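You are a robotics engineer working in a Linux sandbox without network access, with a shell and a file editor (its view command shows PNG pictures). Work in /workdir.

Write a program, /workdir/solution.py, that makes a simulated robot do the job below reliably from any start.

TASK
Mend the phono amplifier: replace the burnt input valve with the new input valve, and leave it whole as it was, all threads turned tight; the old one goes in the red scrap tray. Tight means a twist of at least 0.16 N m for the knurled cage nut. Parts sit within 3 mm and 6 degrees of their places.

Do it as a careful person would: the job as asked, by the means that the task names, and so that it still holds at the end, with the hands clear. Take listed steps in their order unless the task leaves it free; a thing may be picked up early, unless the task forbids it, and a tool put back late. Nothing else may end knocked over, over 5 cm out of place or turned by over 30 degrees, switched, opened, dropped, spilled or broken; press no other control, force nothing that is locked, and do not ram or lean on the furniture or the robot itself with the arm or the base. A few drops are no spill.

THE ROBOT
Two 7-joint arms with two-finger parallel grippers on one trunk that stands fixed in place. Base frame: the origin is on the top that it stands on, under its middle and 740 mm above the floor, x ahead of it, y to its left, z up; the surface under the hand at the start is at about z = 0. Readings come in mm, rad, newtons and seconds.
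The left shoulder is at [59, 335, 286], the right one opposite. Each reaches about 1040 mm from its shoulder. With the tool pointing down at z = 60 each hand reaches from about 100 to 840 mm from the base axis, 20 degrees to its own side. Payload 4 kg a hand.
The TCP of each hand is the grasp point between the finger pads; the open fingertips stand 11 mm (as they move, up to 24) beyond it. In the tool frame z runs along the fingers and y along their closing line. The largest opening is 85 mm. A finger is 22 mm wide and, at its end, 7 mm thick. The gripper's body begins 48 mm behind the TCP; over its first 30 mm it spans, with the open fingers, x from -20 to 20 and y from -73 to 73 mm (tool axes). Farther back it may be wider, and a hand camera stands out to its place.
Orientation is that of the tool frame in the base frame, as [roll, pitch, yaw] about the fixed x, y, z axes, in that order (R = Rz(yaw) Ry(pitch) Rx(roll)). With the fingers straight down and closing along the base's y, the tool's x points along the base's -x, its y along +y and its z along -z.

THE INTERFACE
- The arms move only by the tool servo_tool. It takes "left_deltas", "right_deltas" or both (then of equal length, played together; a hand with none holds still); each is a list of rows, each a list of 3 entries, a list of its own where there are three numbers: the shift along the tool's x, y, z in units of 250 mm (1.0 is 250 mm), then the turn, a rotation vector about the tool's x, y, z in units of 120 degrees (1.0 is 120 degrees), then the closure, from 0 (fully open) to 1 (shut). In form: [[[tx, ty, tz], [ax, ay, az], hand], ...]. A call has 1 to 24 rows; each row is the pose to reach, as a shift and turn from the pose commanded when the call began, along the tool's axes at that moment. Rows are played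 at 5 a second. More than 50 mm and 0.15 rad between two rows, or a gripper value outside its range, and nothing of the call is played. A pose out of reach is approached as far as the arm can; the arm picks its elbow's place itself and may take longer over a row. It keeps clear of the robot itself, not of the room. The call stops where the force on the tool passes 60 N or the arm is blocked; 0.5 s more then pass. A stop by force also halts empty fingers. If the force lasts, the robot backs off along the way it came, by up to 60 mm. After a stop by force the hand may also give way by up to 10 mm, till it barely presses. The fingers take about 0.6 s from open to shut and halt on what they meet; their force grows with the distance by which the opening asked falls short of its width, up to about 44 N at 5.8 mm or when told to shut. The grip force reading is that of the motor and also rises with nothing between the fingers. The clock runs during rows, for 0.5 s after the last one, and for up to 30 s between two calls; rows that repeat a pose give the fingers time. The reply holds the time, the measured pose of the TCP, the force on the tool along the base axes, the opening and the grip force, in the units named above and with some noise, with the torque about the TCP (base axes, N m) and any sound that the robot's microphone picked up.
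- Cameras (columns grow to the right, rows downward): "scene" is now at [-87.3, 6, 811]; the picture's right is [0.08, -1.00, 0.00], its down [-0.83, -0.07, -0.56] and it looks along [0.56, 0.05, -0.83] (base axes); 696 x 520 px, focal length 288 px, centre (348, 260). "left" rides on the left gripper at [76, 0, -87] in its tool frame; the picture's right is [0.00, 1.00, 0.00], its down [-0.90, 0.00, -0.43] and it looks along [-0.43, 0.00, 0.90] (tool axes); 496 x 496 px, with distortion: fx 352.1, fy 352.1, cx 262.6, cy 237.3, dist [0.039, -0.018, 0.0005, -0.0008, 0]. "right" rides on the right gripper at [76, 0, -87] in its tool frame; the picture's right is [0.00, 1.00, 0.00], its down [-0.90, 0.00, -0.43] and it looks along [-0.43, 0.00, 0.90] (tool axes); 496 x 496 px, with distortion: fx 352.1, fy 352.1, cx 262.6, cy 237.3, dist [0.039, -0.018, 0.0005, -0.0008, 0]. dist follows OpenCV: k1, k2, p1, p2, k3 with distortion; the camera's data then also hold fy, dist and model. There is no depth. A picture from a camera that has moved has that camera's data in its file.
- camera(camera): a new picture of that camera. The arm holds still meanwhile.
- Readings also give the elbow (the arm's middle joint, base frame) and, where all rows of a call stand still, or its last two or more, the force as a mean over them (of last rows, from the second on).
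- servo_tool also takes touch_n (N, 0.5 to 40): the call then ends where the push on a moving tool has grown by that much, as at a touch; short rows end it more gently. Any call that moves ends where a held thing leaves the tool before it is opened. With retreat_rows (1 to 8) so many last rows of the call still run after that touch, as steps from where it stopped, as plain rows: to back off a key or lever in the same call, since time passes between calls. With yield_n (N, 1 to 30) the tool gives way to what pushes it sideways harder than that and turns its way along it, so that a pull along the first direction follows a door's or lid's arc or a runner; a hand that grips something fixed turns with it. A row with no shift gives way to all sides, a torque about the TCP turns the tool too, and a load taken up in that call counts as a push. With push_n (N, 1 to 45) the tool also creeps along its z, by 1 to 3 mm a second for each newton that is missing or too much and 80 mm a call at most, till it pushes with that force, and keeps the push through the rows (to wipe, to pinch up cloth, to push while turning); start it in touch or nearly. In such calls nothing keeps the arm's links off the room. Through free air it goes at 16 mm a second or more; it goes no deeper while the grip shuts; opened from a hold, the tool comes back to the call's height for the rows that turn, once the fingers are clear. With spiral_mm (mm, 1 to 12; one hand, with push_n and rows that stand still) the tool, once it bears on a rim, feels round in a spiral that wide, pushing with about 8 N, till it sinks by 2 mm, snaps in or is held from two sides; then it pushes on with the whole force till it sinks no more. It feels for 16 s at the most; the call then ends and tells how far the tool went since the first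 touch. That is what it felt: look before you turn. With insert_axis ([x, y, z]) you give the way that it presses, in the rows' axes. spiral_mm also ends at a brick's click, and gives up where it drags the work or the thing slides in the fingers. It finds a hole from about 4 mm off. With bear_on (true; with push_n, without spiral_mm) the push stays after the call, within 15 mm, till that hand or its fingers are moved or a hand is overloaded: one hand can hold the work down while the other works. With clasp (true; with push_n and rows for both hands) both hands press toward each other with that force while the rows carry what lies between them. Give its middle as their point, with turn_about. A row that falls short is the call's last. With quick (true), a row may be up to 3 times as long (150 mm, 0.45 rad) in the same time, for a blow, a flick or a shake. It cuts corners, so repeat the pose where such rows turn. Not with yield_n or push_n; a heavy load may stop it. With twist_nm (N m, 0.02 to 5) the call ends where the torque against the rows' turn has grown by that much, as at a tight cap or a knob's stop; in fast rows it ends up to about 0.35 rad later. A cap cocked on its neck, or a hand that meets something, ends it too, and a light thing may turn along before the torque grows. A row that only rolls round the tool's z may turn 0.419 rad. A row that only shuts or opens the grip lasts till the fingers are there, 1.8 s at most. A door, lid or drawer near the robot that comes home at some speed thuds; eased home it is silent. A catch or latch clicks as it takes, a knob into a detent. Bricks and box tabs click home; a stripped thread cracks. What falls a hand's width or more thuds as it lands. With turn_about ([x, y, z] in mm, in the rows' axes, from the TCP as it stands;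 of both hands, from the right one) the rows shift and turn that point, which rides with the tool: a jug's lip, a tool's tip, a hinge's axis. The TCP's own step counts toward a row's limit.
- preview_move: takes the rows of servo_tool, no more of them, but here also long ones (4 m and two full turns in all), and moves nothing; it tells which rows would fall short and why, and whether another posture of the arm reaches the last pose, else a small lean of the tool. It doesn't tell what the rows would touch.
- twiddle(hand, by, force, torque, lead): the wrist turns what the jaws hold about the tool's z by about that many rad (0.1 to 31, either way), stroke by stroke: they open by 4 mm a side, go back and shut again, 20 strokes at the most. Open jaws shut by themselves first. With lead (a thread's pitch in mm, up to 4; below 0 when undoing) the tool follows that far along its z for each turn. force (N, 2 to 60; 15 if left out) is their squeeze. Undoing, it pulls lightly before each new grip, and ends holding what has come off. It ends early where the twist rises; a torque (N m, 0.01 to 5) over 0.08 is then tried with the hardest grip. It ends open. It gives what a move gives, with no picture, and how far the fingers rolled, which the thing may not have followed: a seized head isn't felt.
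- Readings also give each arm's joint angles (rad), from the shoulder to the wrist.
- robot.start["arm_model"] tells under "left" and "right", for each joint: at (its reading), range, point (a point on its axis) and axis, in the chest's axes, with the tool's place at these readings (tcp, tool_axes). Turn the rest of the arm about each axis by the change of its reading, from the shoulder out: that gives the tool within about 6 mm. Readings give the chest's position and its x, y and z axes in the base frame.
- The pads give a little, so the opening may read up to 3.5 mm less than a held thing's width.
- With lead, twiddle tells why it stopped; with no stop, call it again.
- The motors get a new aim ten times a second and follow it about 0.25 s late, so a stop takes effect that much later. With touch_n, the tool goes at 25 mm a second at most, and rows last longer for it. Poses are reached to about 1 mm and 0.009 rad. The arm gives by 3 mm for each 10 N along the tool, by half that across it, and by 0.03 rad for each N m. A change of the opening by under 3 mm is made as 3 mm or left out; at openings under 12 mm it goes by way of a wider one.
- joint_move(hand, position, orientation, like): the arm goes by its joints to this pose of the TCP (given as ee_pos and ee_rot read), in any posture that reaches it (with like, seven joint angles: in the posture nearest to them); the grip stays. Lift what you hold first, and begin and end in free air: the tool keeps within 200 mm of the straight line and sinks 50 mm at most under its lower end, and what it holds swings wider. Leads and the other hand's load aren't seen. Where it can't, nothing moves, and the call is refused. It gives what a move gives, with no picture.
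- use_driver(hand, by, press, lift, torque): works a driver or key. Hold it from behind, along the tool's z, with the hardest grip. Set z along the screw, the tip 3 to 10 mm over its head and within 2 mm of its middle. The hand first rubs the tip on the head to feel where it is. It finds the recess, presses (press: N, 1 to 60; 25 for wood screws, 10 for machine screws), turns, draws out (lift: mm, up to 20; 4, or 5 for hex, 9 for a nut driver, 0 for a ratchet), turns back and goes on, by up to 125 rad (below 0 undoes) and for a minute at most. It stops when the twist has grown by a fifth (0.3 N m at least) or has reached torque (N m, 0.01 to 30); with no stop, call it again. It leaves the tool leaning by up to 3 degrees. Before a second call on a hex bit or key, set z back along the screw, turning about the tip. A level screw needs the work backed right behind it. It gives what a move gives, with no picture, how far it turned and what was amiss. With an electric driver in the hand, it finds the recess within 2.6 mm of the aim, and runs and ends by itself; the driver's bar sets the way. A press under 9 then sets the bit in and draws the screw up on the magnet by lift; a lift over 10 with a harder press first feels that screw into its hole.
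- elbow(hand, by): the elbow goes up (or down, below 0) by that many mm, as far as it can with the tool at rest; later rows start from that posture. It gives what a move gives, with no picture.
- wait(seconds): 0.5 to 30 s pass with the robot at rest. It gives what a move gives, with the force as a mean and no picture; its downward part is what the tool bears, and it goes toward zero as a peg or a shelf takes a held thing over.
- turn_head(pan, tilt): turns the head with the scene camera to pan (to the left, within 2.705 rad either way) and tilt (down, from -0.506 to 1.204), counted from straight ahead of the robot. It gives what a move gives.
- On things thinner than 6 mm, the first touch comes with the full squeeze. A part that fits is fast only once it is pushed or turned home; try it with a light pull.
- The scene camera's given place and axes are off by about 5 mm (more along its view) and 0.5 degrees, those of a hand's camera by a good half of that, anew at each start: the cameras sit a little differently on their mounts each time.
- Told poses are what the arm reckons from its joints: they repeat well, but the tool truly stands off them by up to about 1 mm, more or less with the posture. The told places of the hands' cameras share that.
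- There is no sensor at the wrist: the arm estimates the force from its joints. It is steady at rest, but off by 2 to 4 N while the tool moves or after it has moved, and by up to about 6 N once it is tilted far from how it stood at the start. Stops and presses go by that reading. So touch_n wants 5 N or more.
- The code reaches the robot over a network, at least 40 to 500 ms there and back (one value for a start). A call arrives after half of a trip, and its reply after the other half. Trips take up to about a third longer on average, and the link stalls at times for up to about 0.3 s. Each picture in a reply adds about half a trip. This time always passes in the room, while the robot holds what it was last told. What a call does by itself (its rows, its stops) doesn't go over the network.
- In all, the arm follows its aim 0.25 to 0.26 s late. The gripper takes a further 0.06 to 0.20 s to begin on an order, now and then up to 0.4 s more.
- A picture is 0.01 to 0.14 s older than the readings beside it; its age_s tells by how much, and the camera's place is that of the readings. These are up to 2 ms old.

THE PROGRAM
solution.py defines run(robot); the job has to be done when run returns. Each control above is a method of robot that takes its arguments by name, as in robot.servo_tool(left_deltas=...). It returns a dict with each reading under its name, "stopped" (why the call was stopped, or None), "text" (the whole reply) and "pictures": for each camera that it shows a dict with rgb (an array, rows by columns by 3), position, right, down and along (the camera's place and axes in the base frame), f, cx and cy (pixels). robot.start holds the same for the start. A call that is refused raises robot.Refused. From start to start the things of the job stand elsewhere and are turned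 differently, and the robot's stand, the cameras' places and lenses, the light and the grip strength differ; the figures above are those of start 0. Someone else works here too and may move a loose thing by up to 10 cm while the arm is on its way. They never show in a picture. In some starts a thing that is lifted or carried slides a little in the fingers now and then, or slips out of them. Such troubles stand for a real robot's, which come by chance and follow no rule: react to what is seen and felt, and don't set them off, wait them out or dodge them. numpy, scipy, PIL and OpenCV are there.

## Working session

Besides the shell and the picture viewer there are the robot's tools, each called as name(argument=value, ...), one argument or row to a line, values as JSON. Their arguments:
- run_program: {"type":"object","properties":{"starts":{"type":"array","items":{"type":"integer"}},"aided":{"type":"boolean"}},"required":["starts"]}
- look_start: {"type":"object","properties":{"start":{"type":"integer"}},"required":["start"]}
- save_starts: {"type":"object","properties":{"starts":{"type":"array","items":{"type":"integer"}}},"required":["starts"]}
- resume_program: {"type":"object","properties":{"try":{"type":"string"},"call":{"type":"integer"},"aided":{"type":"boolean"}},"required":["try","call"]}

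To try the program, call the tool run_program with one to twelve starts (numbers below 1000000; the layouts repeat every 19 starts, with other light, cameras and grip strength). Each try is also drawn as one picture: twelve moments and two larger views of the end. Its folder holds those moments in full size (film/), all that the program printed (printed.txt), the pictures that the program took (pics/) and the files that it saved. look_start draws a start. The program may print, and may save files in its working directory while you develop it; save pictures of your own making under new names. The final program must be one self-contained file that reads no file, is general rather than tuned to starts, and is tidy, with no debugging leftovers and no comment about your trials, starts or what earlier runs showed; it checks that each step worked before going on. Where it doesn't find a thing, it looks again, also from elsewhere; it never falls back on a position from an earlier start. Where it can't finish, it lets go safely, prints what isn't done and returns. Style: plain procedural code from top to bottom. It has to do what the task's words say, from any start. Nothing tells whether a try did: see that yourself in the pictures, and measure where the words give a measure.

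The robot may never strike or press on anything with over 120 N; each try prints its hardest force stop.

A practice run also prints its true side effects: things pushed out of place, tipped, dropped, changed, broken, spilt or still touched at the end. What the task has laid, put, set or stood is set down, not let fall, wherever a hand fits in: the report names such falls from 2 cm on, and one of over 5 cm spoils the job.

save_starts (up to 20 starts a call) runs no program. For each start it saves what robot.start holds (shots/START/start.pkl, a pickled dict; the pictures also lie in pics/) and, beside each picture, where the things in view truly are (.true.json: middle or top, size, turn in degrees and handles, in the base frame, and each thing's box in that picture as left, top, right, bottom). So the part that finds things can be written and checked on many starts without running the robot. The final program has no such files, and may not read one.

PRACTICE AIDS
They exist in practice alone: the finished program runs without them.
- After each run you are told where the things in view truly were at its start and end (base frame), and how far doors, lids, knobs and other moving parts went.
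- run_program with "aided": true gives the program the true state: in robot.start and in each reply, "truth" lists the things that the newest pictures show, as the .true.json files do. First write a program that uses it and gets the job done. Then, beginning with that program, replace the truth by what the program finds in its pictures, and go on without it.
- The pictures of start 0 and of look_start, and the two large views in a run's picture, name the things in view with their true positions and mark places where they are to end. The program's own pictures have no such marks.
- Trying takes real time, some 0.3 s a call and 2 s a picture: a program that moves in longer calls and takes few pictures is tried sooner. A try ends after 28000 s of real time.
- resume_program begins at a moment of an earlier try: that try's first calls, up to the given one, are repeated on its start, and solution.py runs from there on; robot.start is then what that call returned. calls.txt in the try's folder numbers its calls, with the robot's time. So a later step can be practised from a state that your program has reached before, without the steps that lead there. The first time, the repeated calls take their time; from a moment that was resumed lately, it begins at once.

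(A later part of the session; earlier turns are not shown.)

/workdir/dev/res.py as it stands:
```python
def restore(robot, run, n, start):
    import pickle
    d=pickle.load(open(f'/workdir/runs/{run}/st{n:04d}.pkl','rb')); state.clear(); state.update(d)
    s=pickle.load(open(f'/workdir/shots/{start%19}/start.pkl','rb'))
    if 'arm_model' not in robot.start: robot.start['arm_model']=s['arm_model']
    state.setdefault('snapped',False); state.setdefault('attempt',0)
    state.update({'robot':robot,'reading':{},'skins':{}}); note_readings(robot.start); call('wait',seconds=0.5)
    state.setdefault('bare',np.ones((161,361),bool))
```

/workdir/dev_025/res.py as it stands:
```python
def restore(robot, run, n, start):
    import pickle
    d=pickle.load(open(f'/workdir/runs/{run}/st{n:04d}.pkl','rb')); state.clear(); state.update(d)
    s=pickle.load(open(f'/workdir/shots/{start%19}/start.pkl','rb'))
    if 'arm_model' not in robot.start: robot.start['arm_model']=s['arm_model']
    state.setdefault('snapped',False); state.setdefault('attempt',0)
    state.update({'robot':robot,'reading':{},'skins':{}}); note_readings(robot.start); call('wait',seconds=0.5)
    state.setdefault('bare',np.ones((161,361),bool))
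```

```bash
cd /workdir/runs; grep -l "left the fingers\|left the tool\|thud" */log.txt | grep -v "^02[679]" | while read f; do echo "== $f"; grep -n -m1 -B4 "left the fingers\|left the tool\|thud" $f | sed 's/\.0//g; s/, /,/g; s/ q \[.*\] el[0-9]*//; s/ Tz [-0-9.]*//' | cut -c1-330; done
```

```text
== 014_start1/log.txt
488-  < grasp [18.8,0,-14.8][0,58.5,0]^
489-  #128 t233 servo r 6  [324.9,-148.7,64.6][138.4,-31.5,0.1] F [0.3,-2.3,-1.2] w 20.3 g 0.5 
490-  > check_load
491-   #129 camera right
492:   !! Trouble the new valve has left the fingers
== 015_start1/log.txt
875-  > check_load
876-   #251 camera left
877-   = fit ([013,-0.108,0.211,-001,-004,0],0.83) 
878-    in hand [-0.7,-0.1,-6.9][0.1,-0.2,-0] q0.83 n1
879: #252 t620 servo l 17  [319.7,-172.2,245.3][43.9,-0,-0] F [-0.9,1.9,-3] w 0 g 33.8 ['heard: thud','stopped in row 7 (left hand): the held thing left the tool; the commanded pose is now the measured one']
== 018_start29/log.txt
351-   #107 t334 servo l 23  [350.8,29.4,157.8][25.1,-0.2,-0.2] F [0.3,0.8,0.4] w 32.8 g 0 
352-   #108 t341 servo l 23  [351.2,29.2,158.3][24.9,-0.2,-0.1] F [-0.3,-0.3,-0.1] w 32.8 g 0 
353-   #109 t348 servo l 23  [351.8,29.3,158.8][24.9,-0,0.1] F [0.1,1,-0.4] w 32.3 g 0.1 
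354-   #110 t378 twidd l 0 {'by': -20,'lead': -0.8,'force': 30} [349.4,29.1,163.9][-24.9,-0.2,0.2] F [0.3,1.2,-0.4] w 22.1 g 48.3 ['fingers rolled: -8.552','strokes: 3','stopped: it has come off its thread and is still held']
355:  #111 t380 servo l 10  [349.8,29,181.3][-24.8,-0.3,0.2] F [-1.3,0,-0.9] w 0 g 36.9 ['stopped in row 8 (left hand): the held thing left the tool; the commanded pose is now the measured one']
== 022_start45/log.txt
586-  = choose_spot bar right None 
587-  = choose_spot first nut right [199.8,-67.8,23.2][73.6,-0,0] cpu2
588-  > set_down [199.8,-67.8,23.2][73.6,-0,0]
589-   #214 t464 joint r 0  [245.5,-116.8,200][-41.6,-0.1,0.1] F [1.3,-0.5,1.4] w 22.4 g 41.8 
590:   #215 t466 joint r 0  [240.8,-110.3,200.5][-57.3,0.1,-0.1] F [0.1,0,0.8] w 0 g 30.1 ['heard: thud,thud','stopped (right hand): the held thing left the tool; the commanded pose is now the measured one']
== 022_start47/log.txt
987-   #385 t792 servo l 11 {'touch_n': 6} [572.9,-54.2,142.5][73.2,1,0.1] F [-0.9,1.2,1.8] w 10.4 g 0.3 ["stopped in row 11 (left hand): the force on the tool changed by as much as was asked; the commanded pose now lies on the row's line,as far along as the tool got"]
988-  < descend 1.45
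989-  #386 t794 servo l 7 {'push_n': 20} [574.5,-55,142.1][73.2,1,-0.3] F [-3.7,3.7,19.9] w 10.8 g 1.7 
990-  #387 t797 servo l 7 {'push_n': 32} [574.9,-54.7,140.8][73.3,1.1,-0.2] F [-6.8,6.8,31.4] w 13.7 g 2.3 ['heard: snap']
991:  #388 t798 servo l 5  [569.8,-53.9,152.8][73.3,1,0.3] F [-0.5,1.3,0.1] w 6.8 g 0.1 ['stopped in row 5 (left hand): the held thing left the tool; the commanded pose is now the measured one']
== 022_start49/log.txt
445-   #184 t450 servo r 23  [511.9,101.3,157][114.9,-0.3,-0.3] F [1.5,-0.2,-2] w 32.5 g 0 
446-   #185 t459 servo r 23  [511.7,102.5,157.7][115,0.1,-0.4] F [0.9,-2.8,0.1] w 31.9 g 0.1 
447-   #186 t467 servo r 23  [511.7,102,158.2][115,-0.2,-0.3] F [0.3,0,-0.2] w 32.9 g 0.1 
448-   #187 t494 twidd r 0 {'by': -20,'lead': -0.8,'force': 30} [511.5,101.7,163.9][25,-0.3,0] F [1.7,0.9,-2.2] w 23.9 g 42.8 ['fingers rolled: -7.854','strokes: 3','stopped: it has come off its thread and is still held']
449:  #188 t497 servo r 10  [511.1,102,199.4][25,-0.3,0.1] F [0.3,-0.5,-0.3] w 0 g 34.4 ['heard: thud','stopped in row 10 (right hand): the held thing left the tool; the commanded pose is now the measured one']
== 025_start44/log.txt
405-   #179 t427 servo r 23  [530.2,-0.9,159.7][106.3,-0,-0.2] F [0.2,0.8,-1] w 32.4 g 0.2 
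406-   #180 t435 servo r 23  [530.1,0.1,159.9][106.2,0.1,-0.1] F [0.4,1.6,-1.2] w 32.4 g 0 
407-   #181 t443 servo r 23  [530.5,-0.4,160.8][106.3,-0.1,-0.3] F [-1,1.1,-0.8] w 32.4 g 0 
408-   #182 t470 twidd r 0 {'by': -20,'lead': -0.8,'force': 30} [529,0.2,166.8][36.6,-0.3,-0] F [0.7,0.8,-2.4] w 23.8 g 44.7 ['fingers rolled: -8.203','strokes: 3','stopped: it has come off its thread and is still held']
409:  #183 t473 servo r 10  [529.2,0.6,194.1][36.6,-0.3,-0] F [0.4,1.2,-2.1] w 0 g 35.6 ['stopped in row 9 (right hand): the held thing left the tool; the commanded pose is now the measured one']
== 025_start46/log.txt
741-   #305 t774 servo l 10 {'touch_n': 6} [294.9,-189.6,142.4][68.4,0.9,0.7] F [0.7,0.5,1.5] w 10.4 g 0.1 ["stopped in row 10 (left hand): the force on the tool changed by as much as was asked; the commanded pose now lies on the row's line,as far along as the tool got"]
742-  < descend 1.36
743-  #306 t776 servo l 7 {'push_n': 20} [295.3,-190.8,142][68.4,1,0.4] F [-0.3,4.9,20] w 10.4 g 0.8 
744-  #307 t779 servo l 7 {'push_n': 32} [294.6,-191,140.9][68.3,0.9,0.6] F [-4,8.3,31.9] w 7 g 6.9 ['heard: snap']
745:  #308 t781 servo l 5  [294.7,-187.7,155.4][68.2,0.8,0.7] F [0.2,0.8,-0.8] w 5.9 g 0.1 ['stopped in row 5 (left hand): the held thing left the tool; the commanded pose is now the measured one']
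== 025_start56/log.txt
805-   #299 t653 servo l 10 {'touch_n': 6} [285.9,-169.3,142.6][65.1,0.5,1.5] F [-1.8,0.4,0.6] w 10.5 g 0.1 ["stopped in row 10 (left hand): the force on the tool changed by as much as was asked; the commanded pose now lies on the row's line,as far along as the tool got"]
806-  < descend 1.56
807-  #300 t655 servo l 7 {'push_n': 20} [286.5,-171,141.8][65.1,0.7,1] F [-1,3.2,19.8] w 10.5 g 0 
808-  #301 t657 servo l 7 {'push_n': 32} [286.4,-170.4,141.1][65.3,0.8,0.9] F [-3.9,9.6,31.3] w 7.5 g 6.7 ['heard: snap']
809:  #302 t658 servo l 4  [284.5,-166.6,152.9][65,0.5,1.8] F [-0.8,0.4,-1.8] w 10.5 g 0 ['stopped in row 4 (left hand): the held thing left the tool; the commanded pose is now the measured one']
== 028_start67/log.txt
612-   #327 t773 servo r 11 {'touch_n': 6} [477.1,-25.1,141.5][157.4,0.6,1] F [-0.8,-0.4,2] w 10.5 g 0.1 ["stopped in row 11 (right hand): the force on the tool changed by as much as was asked; the commanded pose now lies on the row's line,as far along as the tool got"]
613-  < descend 0.46
614-  #328 t776 servo r 7 {'push_n': 20} [478.3,-24.6,140.9][157.4,0.6,0.7] F [-4,-1.3,19.5] w 10.5 g 0.3 
615-  #329 t778 servo r 7 {'push_n': 32} [477.8,-25.3,140.1][157.4,0.7,0.8] F [-7.6,-5.7,31.6] w 8.2 g 6.8 ['heard: snap']
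616:  #330 t779 servo r 5  [476.6,-26.2,150.8][157.4,0.6,1] F [-1.4,-0.5,-0.1] w 10.1 g 0.1 ['stopped in row 4 (right hand): the held thing left the tool; the commanded pose is now the measured one']
```

```bash
cd /workdir/dev && wc -l p*.py hooks.py res.py && cat p1_motion.py
```

```text
  218 p1_motion.py
  261 p2_vision.py
  143 p3_models.py
  614 p4_world.py
  441 p5_job.py
   20 pic.py
   50 plan.py
   60 hooks.py
    8 res.py
 1815 total
import cv2
import numpy as np
from scipy import ndimage
from scipy.spatial.transform import Rotation

HANDS = ("left", "right")
SHOULDER = {"left": np.array([59.0, 335.0, 286.0]), "right": np.array([59.0, -335.0, 286.0])}
UPPER_ARM, FOREARM, WRIST_TO_TCP = 421.0, 314.0, 309.0
FULL_WIDTH = 85.3
FLIP = np.diag([-1.0, 1.0, -1.0, 1.0])
EYE = np.eye(4)
state = {}


class Trouble(Exception):
    """A step went wrong in a way that a fresh look and another attempt may mend."""


def frame(x=0.0, y=0.0, z=0.0, yaw=0.0, pitch=0.0, roll=0.0):
    (cy, cp, cr), (sy, sp, sr) = np.cos([yaw, pitch, roll]), np.sin([yaw, pitch, roll])
    return np.array([[cy * cp, cy * sp * sr - sy * cr, cy * sp * cr + sy * sr, x],
                     [sy * cp, sy * sp * sr + cy * cr, sy * sp * cr - cy * sr, y],
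                     [-sp, cp * sr, cp * cr, z],
                     [0.0, 0.0, 0.0, 1.0]])


def unframe(T):
    return np.array([*T[:3, 3], np.arctan2(T[1, 0], T[0, 0]), -np.arcsin(np.clip(T[2, 0], -1, 1)),
                     np.arctan2(T[2, 1], T[2, 2])])


def pose_at(place):
    """The tool pose for a place: x, y, z, the heading, and the lean from straight down about the base's x and y."""
    T = frame(*place[:4]) @ FLIP
    T[:3, :3] = cv2.Rodrigues(np.array([place[4], place[5], 0.0]))[0] @ T[:3, :3]
    return T


def place_of(T):
    lean = np.array([T[1, 2], -T[0, 2]]) / np.sinc(np.arccos(np.clip(-T[2, 2], -1, 1)) / np.pi)
    level = cv2.Rodrigues(np.array([*-lean, 0.0]))[0] @ T[:3, :3]
    return np.array([*T[:3, 3], np.arctan2(-level[1, 0], -level[0, 0]), *lean])


def apply(T, points):
    return np.asarray(points, float) @ T[:3, :3].T + T[:3, 3]


def inverse(T):
    return np.linalg.inv(T)


def raised(T, height):
    return frame(z=height) @ T


def at_height(T, z):
    return raised(T, z - T[2, 3])


def wrap(angle):
    return (angle + np.pi) % (2 * np.pi) - np.pi


def gap(A, B):
    """Distance and angle between two poses."""
    cosine = (np.trace(A[:3, :3].T @ B[:3, :3]) - 1) / 2
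    return np.linalg.norm(A[:3, 3] - B[:3, 3]), np.arccos(np.clip(cosine, -1, 1))


def call(control, **arguments):
    reply = getattr(state["robot"], control)(**arguments)
    note_readings(reply)
    return reply


def note_readings(reply):
    state["reading"].update(reply)
    state["snapped"] |= "heard: snap" in reply.get("text", "")
    for hand in HANDS:
        if f"{hand}_ee_pos" in reply:
            roll, pitch, yaw = reply[f"{hand}_ee_rot"]
            state["tool"][hand] = frame(*reply[f"{hand}_ee_pos"], yaw, pitch, roll)


def reading(hand, name):
    return state["reading"][f"{hand}_{name}"]


def tool(hand):
    return state["tool"][hand]


def wrist_reach(hand, T):
    return T[:3, 3] - WRIST_TO_TCP * T[:3, 2] - SHOULDER[hand]


def bearing_of(hand, T):
    reach = wrist_reach(hand, T)
    return np.arctan2(reach[1], reach[0])


def posture(hand, T):
    """With the elbow on top: the shoulder-to-wrist distance, the wrist's bend down and aside, and the tool's roll."""
    along, reach, bearing = T[:3, 2], wrist_reach(hand, T), bearing_of(hand, T)
    span = np.linalg.norm(reach)
    bend = np.arccos(np.clip((span ** 2 + FOREARM ** 2 - UPPER_ARM ** 2) / (2 * span * FOREARM), -1, 1))
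    slope = np.arcsin(reach[2] / span) - bend
    fore = np.array([np.cos(slope) * np.cos(bearing), np.cos(slope) * np.sin(bearing), np.sin(slope)])
    hinge = np.array([-np.sin(bearing), np.cos(bearing), 0.0])
    pivot = np.cross(fore, along)
    twist = np.arctan2(np.cross(hinge, pivot) @ fore, hinge @ pivot)
    down, aside = np.arccos(np.clip(fore @ along, -1, 1)) * np.array([np.cos(twist), np.sin(twist)])
    roll = np.arctan2(pivot @ T[:3, 0], -pivot @ T[:3, 1]) - twist + np.arctan2(aside, max(down, 0.25))
    return span, down, aside, wrap(roll)


def elbow_rise(hand, T):
    """The upper arm's angle over the level, with the elbow on top."""
    reach = wrist_reach(hand, T)
    span = np.linalg.norm(reach)
    return np.arcsin(reach[2] / span) + np.arccos(
        np.clip((span ** 2 + UPPER_ARM ** 2 - FOREARM ** 2) / (2 * span * UPPER_ARM), -1, 1))


def ease(hand, T):
    """How far a pose is from the arm's limits and from the bench: below 0 out of reach, 1 comfortable."""
    span, down, aside, roll = posture(hand, T)
    shoulder, reach = SHOULDER[hand][:2], wrist_reach(hand, T)[:2]
    off_trunk = np.linalg.norm(shoulder + reach * np.clip(-shoulder @ reach / (reach @ reach), 0, 1))
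    return min(1.0, (span - 265) / 60, (724 - span) / 70, (1.95 - np.hypot(down, aside)) / 0.3, (down + 0.9) / 0.3,
               (0.4 + max(down, 0) - abs(aside)) / 0.3, (2.6 - abs(roll)) / 0.8, (off_trunk - 130) / 60,
               (elbow_rise(hand, T) * np.cos(roll / 2) - 0.28) / 0.25)


def within_reach(hand, T, height):
    """The height nearest to the given one that the tool reaches straight over or under this pose."""
    reach = wrist_reach(hand, T)
    limits = T[2, 3] - reach[2] + np.sqrt(np.maximum(np.array([275.0, 718.0]) ** 2 - reach[:2] @ reach[:2], 0))
    return float(np.clip(height, *limits))


def wrist_roll(hand):
    """The last joint's angle, counted anticlockwise from above for a tool that points down."""
    model = state["robot"].start["arm_model"][hand]
    return -np.sign(np.dot(model["axis"][6], model["tool_axes"][2])) * reading(hand, "joint angles")[6]


def tip_reach(width):
    """How far the fingertips stand beyond the TCP at an opening."""
    return float(np.interp(width, [0, 20, 30, 40, 54, 60, 85], [24.3, 24.2, 23.5, 22.4, 20.2, 18.9, 11.0]))


def play(hand, steps, widths=None, **options):
    """Plays poses given in the tool's present frame, with the opening asked for each."""
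    widths = widths or [state["asked"][hand]] * len(steps)
    rows = [[(D[:3, 3] / 250).tolist(), (Rotation.from_matrix(D[:3, :3]).as_rotvec() / np.radians(120)).tolist(),
             float(np.clip(1 - width / FULL_WIDTH, 0, 1))] for D, width in zip(steps, widths)]
    state["asked"][hand] = widths[-1]
    return call("servo_tool", **{f"{hand}_deltas": rows}, **options)


def set_jaws(hand, width):
    play(hand, [EYE], [width])
    return reading(hand, "width")


def between(a, b, stride):
    """Evenly spaced places from a to b that are short enough for rows."""
    count = int(max(np.linalg.norm((b - a)[:3]) / stride, (abs(b[3] - a[3]) + np.linalg.norm((b - a)[4:])) / 0.13)) + 1
    return [a + (b - a) * (i + 1) / count for i in range(count)]


def ends_of(hand, goal):
    """The tool's place and the goal's, with the turn taken the way round that the wrist allows."""
    here = tool(hand)
    a, b = place_of(here), place_of(goal)
    expected = posture(hand, goal)[3] - wrist_roll(hand) + wrap(bearing_of(hand, goal) - bearing_of(hand, here))
    if gap(here, goal)[0] < 150 and gap(here, goal)[1] < 0.3:
        expected = 0.0
    b[3] = a[3] + expected + wrap(b[3] - a[3] - expected)
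    return a, b


def follow(hand, places, **options):
    """Plays a list of places in as many calls as it takes; the reply is that of the last call."""
    for first in range(0, len(places), 24):
        poses = [pose_at(place) for place in places[first:first + 24]]
        reply = play(hand, [inverse(tool(hand)) @ pose for pose in poses], **options)
        distance, angle = gap(tool(hand), poses[-1])
        if reply["stopped"] or distance > 8 or angle > 0.02:
            break
    return reply


def move(hand, goal, stride=40.0, **options):
    return follow(hand, between(*ends_of(hand, goal), stride), **options)


def shift(hand, vector, stride=40.0, **options):
    return move(hand, frame(*vector) @ tool(hand), stride, **options)


def swing(hand, goal):
    """Goes to a nearby pose in free air by the joints, which brings the elbow back on top."""
    if ease(hand, goal) < -0.3:
        return move(hand, goal)
    side, place = 1 if hand == "left" else -1, unframe(goal)
    span, down, _, roll = posture(hand, goal)
    bend = np.arccos(np.clip((span ** 2 - UPPER_ARM ** 2 - FOREARM ** 2) / (2 * UPPER_ARM * FOREARM), -1, 1))
    angles = np.array([-side * bearing_of(hand, goal), np.pi / 2 - elbow_rise(hand, goal), 0, bend, 0, down, -side * roll])
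    try:
        return call("joint_move", hand=hand, position=place[:3].tolist(), orientation=place[:2:-1].tolist(),
                    like=angles.tolist())
    except state["robot"].Refused:
        return move(hand, goal)
```

```bash
cd /workdir/dev && cat p2_vision.py
```

```text
def box(T, x, y, z):
    """A block with these ranges along the axes of T: its middle's pose and its half sizes."""
    ranges = np.array([x, y, z], float)
    return T @ frame(*ranges.mean(axis=1)), np.abs(ranges[:, 1] - ranges[:, 0]) / 2


def placed(T, boxes):
    return [(T @ pose, half) for pose, half in boxes]


def gripper_boxes(width):
    """The gripper's shape in the tool frame: its body and the two jointed fingers."""
    tip = tip_reach(width)
    crank = np.arccos((width / 2 - 5.0) / 57.1) - 0.983
    elbow = np.array([30.6 + 31.8 * np.cos(crank), -83 + 31.8 * np.sin(crank)])
    knuckle = np.array([width / 2 + 25.6, tip - 51])
    boxes = [box(EYE, (-20, 20), (-40, 40), (-80, -48)), box(EYE, (-38, 38), (-45, 45), (-160, -78))]
    for side in (EYE, frame(yaw=np.pi)):
        boxes.append(box(side, (-11, 11), (width / 2, width / 2 + 7), (tip - 38, tip)))
        for a, b, thick, wide in (((width / 2 + 4, tip - 8), (width / 2 + 10, tip - 40), 4, 8),
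                                  ((width / 2 + 8, tip - 38), knuckle, 8, 14), (knuckle, elbow, 7, 14),
                                  ((width / 2 + 8, tip - 42), (12.7, -77), 8, 20), (elbow, (30, -83), 8, 14)):
            dy, dz = np.subtract(b, a)
            link = side @ frame(0, *a, roll=np.arctan2(dz, dy))
            boxes.append(box(link, (-wide, wide), (-thick, np.hypot(dy, dz) + thick), (-thick, thick)))
    return boxes


def skin(boxes):
    """Points along all the edges of some boxes."""
    points = []
    for pose, half in boxes:
        ticks = [np.linspace(-1, 1, int(h / max(4.0, half.min() / 2)) + 2) for h in half]
        grid = np.array(np.meshgrid(*ticks)).reshape(3, -1).T
        points.append(apply(pose, grid[(np.abs(grid) == 1).sum(axis=1) >= 2] * half))
    return np.vstack(points)


def clearance(points, boxes):
    """The least distance from the points to the boxes; below 0 inside one."""
    poses, halves = np.array([b[0] for b in boxes]), np.array([b[1] for b in boxes])
    outside = np.abs((points - poses[:, None, :3, 3]) @ poses[:, :3, :3]) - halves[:, None]
    return float((np.linalg.norm(np.maximum(outside, 0), axis=2) + np.minimum(outside.max(axis=2), 0)).min())


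def hidden(points, eye, boxes, margin=0.0):
    """Which points lie behind or inside one of the boxes, seen from the eye."""
    covered = np.zeros(len(points), bool)
    for pose, half in boxes:
        start = apply(inverse(pose), eye)
        rays = apply(inverse(pose), points) - start + 1e-9
        near, far = (-half - margin - start) / rays, (half + margin - start) / rays
        enter, leave = np.minimum(near, far).max(axis=1), np.maximum(near, far).min(axis=1)
        covered |= (enter < leave) & (enter < 1) & (leave > 0)
    return covered


def make_view(camera, picture, width):
    told = np.eye(4)
    told[:3, :3] = Rotation.from_matrix(np.column_stack([picture[k] for k in ("right", "down", "along")])).as_matrix()
    told[:3, 3] = picture["position"]
    rgb = cv2.GaussianBlur(picture["rgb"].astype(np.float32) / 255, (0, 0), 0.7)
    red, green, blue = cv2.split(np.log(rgb + 0.03))
    return {"camera": camera, "told": told, "lab": cv2.cvtColor(rgb, cv2.COLOR_RGB2Lab),
            "tint": cv2.merge([red - blue, red - green, green]),
            "focus": np.array([picture["f"], picture.get("fy", picture["f"])]),
            "centre": np.array([picture["cx"], picture["cy"]]), "dist": picture.get("dist", np.zeros(5)), "load": [],
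            "fingers": placed(told @ inverse(CAMERA_MOUNT), gripper_boxes(width)) if camera in HANDS else []}


def camera_pose(view):
    return view["told"] @ state["mount"][view["camera"]]


def to_pixels(view, points):
    """Pixel places of points given in the camera's frame; far outside for those out of its field."""
    x, y = (points[:, :2] / np.maximum(points[:, 2:], 1e-3)).T
    r2 = np.minimum(x * x + y * y, 2.5)
    k1, k2, p1, p2, k3 = view["dist"]
    radial = 1 + r2 * (k1 + r2 * (k2 + r2 * k3))
    bent = np.column_stack([x * radial + 2 * p1 * x * y + p2 * (r2 + 2 * x * x),
                            y * radial + p1 * (r2 + 2 * y * y) + 2 * p2 * x * y])
    return np.clip(bent * view["focus"] + view["centre"], -3000, 3000)


def visible(view, points, boxes=(), lift=0.0):
    """Which points the picture shows; lift raises them toward the eye, off the faces that they lie on."""
    pose = camera_pose(view)
    eye, pixels = pose[:3, 3], to_pixels(view, apply(inverse(pose), points))
    seen = np.all((pixels > 3) & (pixels < np.array(view["lab"].shape[1::-1]) - 4), axis=1)
    sight = eye - points[seen]
    lifted = points[seen] + lift * sight / np.linalg.norm(sight, axis=1, keepdims=True)
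    seen[seen] = ~(hidden(points[seen], eye, view["fingers"], 0.5) | hidden(lifted, eye, [*boxes, *view["load"]], 1.5))
    return seen


def sample(image, pixels):
    return cv2.remap(image, pixels.astype(np.float32), None, cv2.INTER_LINEAR, borderMode=cv2.BORDER_REPLICATE)


def flatten(view, T, half, cell, boxes=()):
    """The picture's tint redrawn on the xy plane of T (columns along x, rows along y), and which cells it shows."""
    x, y = np.meshgrid(*[np.arange(-round(h / cell), round(h / cell) + 1) * cell for h in half])
    points = apply(T, np.column_stack([x.ravel(), y.ravel(), np.zeros(x.size)]))
    pixels = to_pixels(view, apply(inverse(camera_pose(view)), points))
    return sample(view["tint"], pixels.reshape(*x.shape, 2)), visible(view, points, boxes).reshape(x.shape)


def segment(a, b, spacing=3.0):
    """Edge samples, each a point and the edge's direction."""
    a, b = np.array(a, float), np.array(b, float)
    length = np.linalg.norm(b - a)
    count = max(2, int(length / spacing))
    return np.hstack([a + np.outer((np.arange(count) + 0.5) / count, b - a), np.tile((b - a) / length, (count, 1))])


def rectangle(x, y, z, spacing=3.0):
    corners = [(x[0], y[0], z), (x[1], y[0], z), (x[1], y[1], z), (x[0], y[1], z)]
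    return np.vstack([segment(corners[i - 1], corners[i], spacing) for i in range(4)])


def circle(x, y, z, radius, spacing=2.0):
    count = max(12, int(2 * np.pi * radius / spacing))
    angle = np.arange(count) * 2 * np.pi / count
    c, s, zero = np.cos(angle), np.sin(angle), np.zeros(count)
    return np.column_stack([x + radius * c, y + radius * s, z + zero, -s, c, zero])


def rounded(edges, eye, fillet):
    """The part of a top face's rounded border that stands out against what lies behind it."""
    outward, up = np.cross(edges[:, 3:], [0, 0, 1]), np.array([0, 0, 1])
    sight = np.column_stack([((eye - edges[:, :3]) * outward).sum(axis=1), eye[2] - edges[:, 2]])
    sight /= np.linalg.norm(sight, axis=1, keepdims=True)
    points = edges[:, :3] + fillet * ((sight[:, 1:] - 1) * outward - (sight[:, :1] + 1) * up)
    return np.hstack([points, edges[:, 3:]])[sight[:, 0] < -0.02]


def flanks(x, y, z, radius, eye, spacing=2.0):
    """The two outline edges of an upright cylinder."""
    toward, distance = np.arctan2(eye[1] - y, eye[0] - x), np.hypot(eye[0] - x, eye[1] - y)
    if distance < 1.3 * radius:
        return np.zeros((0, 6))
    angles = toward + np.array([-1, 1]) * np.arccos(radius / distance)
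    return np.vstack([segment((x + radius * np.cos(a), y + radius * np.sin(a), z[0]),
                              (x + radius * np.cos(a), y + radius * np.sin(a), z[1]), spacing) for a in angles])


def near_half(z, radius, eye):
    """The side of a ring round the z axis that faces the eye."""
    ring = circle(0, 0, z, radius, 1.5)
    return ring[ring[:, :2] @ eye[:2] > radius ** 2]


def dome(z, radius, eye):
    """The outline of a half ball that stands on the height z."""
    x, y, height = eye - [0, 0, z]
    distance = np.linalg.norm([x, y, height])
    facing = frame(0, 0, z, np.arctan2(y, x), np.arccos(height / distance))
    ring = circle(0, 0, radius ** 2 / distance, radius * np.sqrt(max(1 - (radius / distance) ** 2, 0)), 1.5)
    ring = np.hstack([apply(facing, ring[:, :3]), ring[:, 3:] @ facing[:3, :3].T])
    return ring[ring[:, 2] > z]


def edge_offsets(view, pixels, normals, reach):
    """How far along its normal each sample finds the clearest edge nearby, and how clear that is."""
    steps = np.arange(-reach - 1.5, reach + 1.6, 0.5)
    line = pixels[:, None] + steps[:, None] * normals[:, None]
    along = (normals[:, ::-1] * [1, -1])[:, None]
    profile = sum(sample(view["lab"], line + k * along) for k in (-1, 0, 1)) / 3
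    slope = np.linalg.norm((profile[:, 2:] - profile[:, :-2]) * [1, 1.5, 1.5], axis=2)
    before, here, after = slope[:, :-2], slope[:, 1:-1], slope[:, 2:]
    merit = np.sqrt(here) * ((here >= before) & (here > after)) * np.exp(-0.5 * (steps[2:-2] / reach) ** 2)
    index = np.arange(len(pixels)), merit.argmax(axis=1)
    shift = 0.25 * (before - after)[index] / np.minimum((before - 2 * here + after)[index], -1e-6)
    strength = here[index] * (merit[index] > 0)
    return steps[2:-2][index[1]] + np.clip(shift, -0.25, 0.25), strength ** 2 / (strength ** 2 + 2.0 ** 2)


def fit(items, spread, reaches=(6, 4, 3, 2, 1.5, 1.5)):
    """Finds the parameters that lay model edges on the pictures' edges.

    Each item is (view, edges, function from the parameters to the model's pose in the camera's frame).
    Returns the parameters and the share of the samples that found their edge."""
    values, spread = np.zeros(len(spread)), np.array(spread, float)
    items = [item for item in items if len(item[1])]
    if not items:
        return values, 0.0
    for reach in reaches:
        rows, offsets, weights = [], [], []
        for view, edges, pose_of in items:
            pixels = to_pixels(view, apply(pose_of(values), edges[:, :3]))
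            tangents = to_pixels(view, apply(pose_of(values), edges[:, :3] + 0.1 * edges[:, 3:])) - pixels
            normals = tangents[:, ::-1] * [1, -1] / (np.linalg.norm(tangents, axis=1, keepdims=True) + 1e-9)
            offset, weight = edge_offsets(view, pixels, normals, reach)
            rows.append(np.column_stack([
                ((to_pixels(view, apply(pose_of(values + step), edges[:, :3])) - pixels) * normals).sum(axis=1) * 1000
                for step in np.diag(spread / 1000)]))
            offsets.append(offset)
            weights.append(weight)
        slopes, offset, weight = np.vstack(rows), np.concatenate(offsets), np.concatenate(weights)
        step = np.zeros(len(spread))
        for _ in range(4):
            trust = weight / (1 + ((offset - slopes @ step) / (0.3 * reach)) ** 2)
            step = np.linalg.solve((slopes.T * trust) @ slopes + np.eye(len(spread)),
                                   (slopes.T * trust) @ offset - values / spread)
        values = values + step * spread
    return values, float(np.mean(weight * (np.abs(offset - slopes @ step) < 1.0)))


def shade(view, tint, colour):
    """How much of a colour each cell shows, from 0 to 1, judged against the board's own tint."""
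    warm, red, _ = np.moveaxis(tint - state["board tint"][view["camera"]], -1, 0)
    grey = np.clip(-warm / 0.24, 0, 1)
    green = np.clip((-red - 0.12) / 0.1, 0, 1)
    return {"warm": np.clip(warm, -0.4, 0.4), "red": np.clip((red - 0.3) / 0.3, 0, 1), "green": green,
            "grey": grey * (1 - green)}[colour]


def stencil(patches, yaw, cell):
    """A kernel that adds up the weighted means of patches (weight, x range, y range) turned by yaw."""
    radius = int(max(np.hypot(np.abs(x).max(), np.abs(y).max()) for _, x, y in patches) / cell) + 2
    gx, gy = np.meshgrid(*[np.arange(-radius, radius + 1, dtype=np.float32) * cell] * 2)
    u, v = gx * np.cos(yaw) + gy * np.sin(yaw), gy * np.cos(yaw) - gx * np.sin(yaw)
    kernel = np.zeros(gx.shape, np.float32)
    for weight, x, y in patches:
        inside = np.clip(np.minimum(u - x[0], x[1] - u) / cell + 0.5, 0, 1) * np.clip(
            np.minimum(v - y[0], y[1] - v) / cell + 0.5, 0, 1)
        kernel += weight * inside / inside.sum()
    return kernel


def border(weight, x, y, gap_width, band):
    """Four patches round a rectangle."""
    a, b = gap_width, gap_width + band
    return [(weight / 4, (x[0] - b, x[0] - a), y), (weight / 4, (x[1] + a, x[1] + b), y),
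            (weight / 4, x, (y[0] - b, y[0] - a)), (weight / 4, x, (y[1] + a, y[1] + b))]


def mirrored(patches):
    """Shares each patch's weight with its mirror image across the x axis."""
    return [(weight / 2, x, sorted(side * np.array(y))) for weight, x, y in patches for side in (-1, 1)]


def search(views, layers, region, half, cell, yaws, boxes=(), count=1):
    """The best places (score, pose) for a pattern of layers (height, colour, patches) in a level region."""
    maps = []
    for height, colour, _ in layers:
        total, seen = 0.0, 0.0
        for view in views:
            tint, shown = flatten(view, at_height(region, height), half, cell, boxes)
            total, seen = total + shade(view, tint, colour) * shown, seen + shown
        maps.append((total / np.maximum(seen, 1)).astype(np.float32))
    scores = np.array([sum(cv2.filter2D(image, -1, stencil(layer[2], yaw, cell), borderType=cv2.BORDER_CONSTANT)
                           for image, layer in zip(maps, layers)) for yaw in yaws])
    best, turn = scores.max(axis=0), scores.argmax(axis=0)
    peaks = np.argwhere(best == ndimage.maximum_filter(best, int(40 / cell)))
    peaks = peaks[np.argsort(-best[tuple(peaks.T)])[:count]]
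    return [(float(best[i, j]), region @ frame((j - best.shape[1] // 2) * cell, (i - best.shape[0] // 2) * cell,
                                               yaw=yaws[turn[i, j]])) for i, j in peaks]
```

```bash
cd /workdir/dev && cat p3_models.py
```

```text
CAMERA_MOUNT = frame(76.4, 0.0, -87.0, np.pi / 2, 0.0, -0.4444)
BOARD_TOP, BOARD_HALF, TRAY_FLOOR, CHASSIS_TOP = 11.0, (360.0, 160.0), 15.0, 52.0
PITCH, THREAD, STROKE = 0.8, 38.8, 3.8

# A part's frame lies in the middle of its top face; the amplifier's lies under its middle valve, at z = 0.
SEATS = {"first nut": frame(-88, 0, 140.4), "second nut": frame(88, 0, 140.4), "cage": frame(0, 0, 128.0),
         "bar": frame(0, 0, 125.6), "shield": frame(-50, 0, 116.8), "burnt valve": frame(-50, 0, 107.0),
         "new valve": frame(-50, 0, 107.0)}
HEIGHT = {"nut": 12.2, "cage": 69.0, "bar": 12.6, "shield": 64.0, "valve": 52.0}
WIDTH = {"nut": 23.2, "cage": 54.0, "bar": 26.0, "shield": 29.7, "valve": 20.5}
GRIP_HEIGHT = {"nut": 14.0, "cage": 7.0, "bar": 13.0, "shield": -3.0, "valve": -3.0}
LYING, UPSIDE_DOWN = np.pi / 2, np.pi
NUTS, COVERS = ["first nut", "second nut"], ["cage", "bar", "shield"]
ROUND, SLENDER = ("nut", "shield", "valve"), ("shield", "valve")
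# Heights over the seat: those from which a part and its seat are looked at, and the greatest at which it may bear.
APPROACH = {"nut": (40, 16), "cage": (90, 20), "bar": (45, 20), "shield": (70,), "valve": (55,)}
FIRST_TOUCH = {"nut": 7.5, "cage": 0.7, "bar": 0.7, "shield": 3.5, "valve": 10.0}
# The tilts at which a part may be let go on the board; a nut settles on its foot or on its rim from them.
TILTS = {"nut": (0, 0.7, 1.72, UPSIDE_DOWN), "cage": (0,), "bar": (0,), "shield": (0, LYING), "valve": (0, LYING)}

SHAPES = {
    "nut": [box(EYE, (-12, 12), (-12, 12), (-12, 0))],
    "cage": [box(EYE, (-100, 100), (-27, 27), (-3, 0)), box(EYE, (-80, 80), (-27, 27), (-69, 0))],
    "bar": [box(EYE, (-98, 98), (-11, 11), (-4, 0)), box(EYE, (-30, 30), (-13, 13), (-12.6, 0))],
    "shield": [box(EYE, (-15, 15), (-15, 15), (-64, 0))],
    "valve": [box(EYE, (-10, 10), (-10, 10), (-52, 0))],
    "block": [box(EYE, (-16, 16), (-16, 16), (11, 20))],
    "tray": [box(EYE, (-65, 65), (-45, 45), (11, 15))]
    + [box(EYE, (-65, 65), (41 * s, 45 * s), (11, 39)) for s in (-1, 1)]
    + [box(EYE, (61 * s, 65 * s), (-45, 45), (11, 39)) for s in (-1, 1)],
    "amp": [box(EYE, (-105, 105), (-47, 103), (11, 52)), box(EYE, (55, 88), (-60, -47), (20, 44)),
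            box(EYE, (-11, 61), (-11, 11), (52, 118))]
    + [box(frame(70 * s, 76), (-22, 22), (-22, 22), (52, 93)) for s in (-1, 1)]
    + [box(frame(88 * s), (-6, 6), (-6, 6), (52, 122)) for s in (-1, 1)]
    + [box(frame(88 * s), (-2.5, 2.5), (-2.5, 2.5), (122, 137)) for s in (-1, 1)],
}
# In the board's frame: the ground, sunk by a fingertip's leeway, and the room that is left to the things around it.
SURROUNDINGS = [box(EYE, (-360, 360), (-160, 160), (-40, 3)), box(EYE, (-900, 900), (-900, 900), (-40, -8)),
                box(frame(0, 170, roll=-0.3), (-900, 900), (0, 120), (0, 290)),
                box(EYE, (-900, 900), (255, 900), (0, 275))] + [
    box(frame(yaw=turn) @ frame(385, pitch=0.6), (0, 200), (-170, 170), (0, 160)) for turn in (0, np.pi)]
TRUNK = [box(EYE, (-60, 60), (-60, 60), (0, 900))] + [
    box(frame(*SHOULDER[hand]), (-90, 90), (-90, 90), (-286, 60)) for hand in HANDS]
CAMERA_AND_WRIST = [box(EYE, (38, 102), (-28, 28), (-130, -72)), box(EYE, (30, 88), (-48, 48), (-168, -138)),
                    box(EYE, (-56, -36), (-20, 20), (-104, -63)), box(EYE, (-58, 58), (-58, 58), (-370, -160))]

# Patterns to search for: layers of (height, colour, patches), each patch a weight with its x and y ranges.
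PATTERNS = {
    "board": [(BOARD_TOP, "warm", border(1, (-360, 360), (-160, 160), 0, 14)
               + border(-1, (-346, 346), (-146, 146), 0, 14))],
    "tray": [(34, "red", [(1, (-65, 65), (-45, 45))] + border(-1, (-65, 65), (-45, 45), 3, 12))],
    "block": [(18, "grey", border(1, (-9, 9), (-9, 9), 0, 6) + border(-0.7, (-16, 16), (-16, 16), 2, 4)
               + [(-0.3, (-4, 4), (-4, 4))])],
    "amp": [(52, "green", [(1, (-105, 105), (-47, 103))] + border(-1, (-105, 105), (-47, 103), 2, 15)),
            (92, "grey", [(0.25, (-86, -54), (60, 92)), (0.25, (54, 86), (60, 92)), (-0.5, (-35, 35), (60, 92))])],
}
LYING_VALVE = mirrored([(0.7, (-11, 11), (-5, 5)), (0.45, (-24, -15), (-4, 4)), (0.15, (17, 25), (-4, 4)),
                        (-0.35, (-33, -27), (-7, 7)), (-0.25, (12.5, 15), (-8, 8)), (-0.15, (-15, -12.5), (-8, 8)),
                        (-0.55, (-24, 26), (10, 15))])


def kind_of(name):
    return name.split()[-1]


def outline(name, eye):
    """The edges by which a thing is measured, in its own frame, as an eye in that frame sees them."""
    kind = kind_of(name)
    if kind == "amp":
        edges = [rounded(rectangle((-104.5, 104.5), (-46.4, 102.6), 51.7), eye, 0.0)]
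        edges += [rounded(circle(x, 75.8, 92.6, 21.55), eye, 2.0) for x in (-69.8, 69.8)]
    elif kind == "socket":
        edges = [circle(-50, 0, 61.5, radius, 1.0) for radius in (6.6, 11.8)]
    elif kind == "board":
        edges = [rectangle((-360, 360), (-160, 160), BOARD_TOP, 8.0)]
    elif kind == "tray":
        edges = [rounded(rectangle((-64.5, 64.5), (-44.5, 44.5), 38.5), eye, 0.0)]
    elif kind == "cage":
        edges = [rectangle((-100, 100), (-27, 27), 0)] + [circle(x, 0, 0, 7.9) for x in (-50, 0, 50)]
    elif kind == "bar":
        edges = [segment((32 * s, y, 0), (98 * s, y, 0)) for s in (-1, 1) for y in (-11, 11)]
        edges += [segment((x, -11, 0), (x, 11, 0), 2.0) for x in (-97.9, 97.9)]
        edges += [circle(x, 0, 0, 6.3) for x in (-50, 0, 50)]
    elif kind == "nut":
        slope = (eye[2] + 5) / np.hypot(*eye[:2])
        rim, hole = (0, 0) if slope > 0 else (-9, -12.2)
        edges = [circle(0, 0, rim, 11.9, 1.5), circle(0, 0, hole, 2.6, 0.6)] * int(abs(slope) > 0.2)
        edges += [near_half(0, 11.9, eye), near_half(-9, 11.9, eye), near_half(-12, 7, eye),
                  flanks(0, 0, (-9, 0), 11.9, eye)] * int(abs(slope) < 0.7)
    elif kind == "shield":
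        edges = [circle(0, 0, 0, 14.3, 1.2), circle(0, 0, 0, 6.8, 1.2), flanks(0, 0, (-62, -4), 14.8, eye, 6.0),
                 near_half(-64, 14.8, eye)]
    elif name == "burnt valve":
        edges = [dome(-10.2, 10.55, eye), circle(0, 0, 0, 1.7, 0.9), near_half(-15, 10.4, eye),
                 near_half(-43.5, 10.1, eye), flanks(0, 0, (-43, -16), 10.2, eye, 4.0)]
    else:
        edges = [dome(-10.25, 10.2, eye), near_half(-14.8, 9.15, eye), flanks(0, 0, (-44, -12), 10.2, eye, 4.0)]
        if eye[2] > 0.6 * np.hypot(*eye[:2]):
            edges += [circle(0, 0, -3.7, 6.45, 1.5), near_half(-44.8, 10.15, eye)]
        else:
            edges += [near_half(-38.2, 9.15, eye)]
    return np.vstack(edges)


def top_pattern(kind, ground):
    """The pattern of a part that stands on that ground."""
    x, y, _ = SHAPES[kind][0][1]
    inset, sunk = 0.3 * x if kind in ROUND else 1.0, 5.0 * (kind in ("valve", "nut"))
    return [(ground + HEIGHT[kind] - sunk, "red" if kind == "bar" else "grey",
             [(1, (inset - x, x - inset), (inset - y, y - inset))] + border(-1, (-x, x), (-y, y), 2, 6))]


def lying_pattern(name, ground):
    """The pattern of a round part that lies on that ground."""
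    x, y = HEIGHT[kind_of(name)] / 2, WIDTH[kind_of(name)] / 2
    rod = [(1, (3 - x, x - 3), (2 - y, y - 2))] + border(-1, (-x, x), (-y, y), 2, 5)
    if ground == TRAY_FLOOR:
        return [(ground + y, "red", [(-weight, *ranges) for weight, *ranges in rod])]
    return [(ground + y, "grey", LYING_VALVE if name == "new valve" else rod)]


def resting(kind, tilt=0.0):
    """A part's frame, tilted with its foot toward x, in a level frame on the ground under its middle."""
    height = (HEIGHT[kind] * abs(np.cos(tilt)) + WIDTH[kind] * np.sin(tilt)) / 2
    return frame(z=height, pitch=-tilt) @ frame(z=HEIGHT[kind] / 2)


def tilt_of(pose):
    return LYING * round(np.arccos(np.clip(pose[2, 2], -1, 1)) / LYING)


def top_grips(kind):
    """Tool poses, in the part's frame, that take an upright part from above."""
    headings = np.arange(24) * np.pi / 12 if kind in ROUND else (0, np.pi)
    return [frame(z=GRIP_HEIGHT[kind], yaw=heading) @ FLIP for heading in headings]


def side_grip(kind, heading, lean, tilt=LYING, offset=0.0):
    """The tool pose, in the part's frame, that takes a fallen part by its middle, the fingertips close to the ground."""
    tips = frame(yaw=heading) @ frame(offset - 9 * np.sin(lean), 0, 2 + 11 * abs(np.sin(lean)), pitch=lean)
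    return inverse(resting(kind, tilt)) @ tips @ frame(z=tip_reach(WIDTH[kind])) @ FLIP
```

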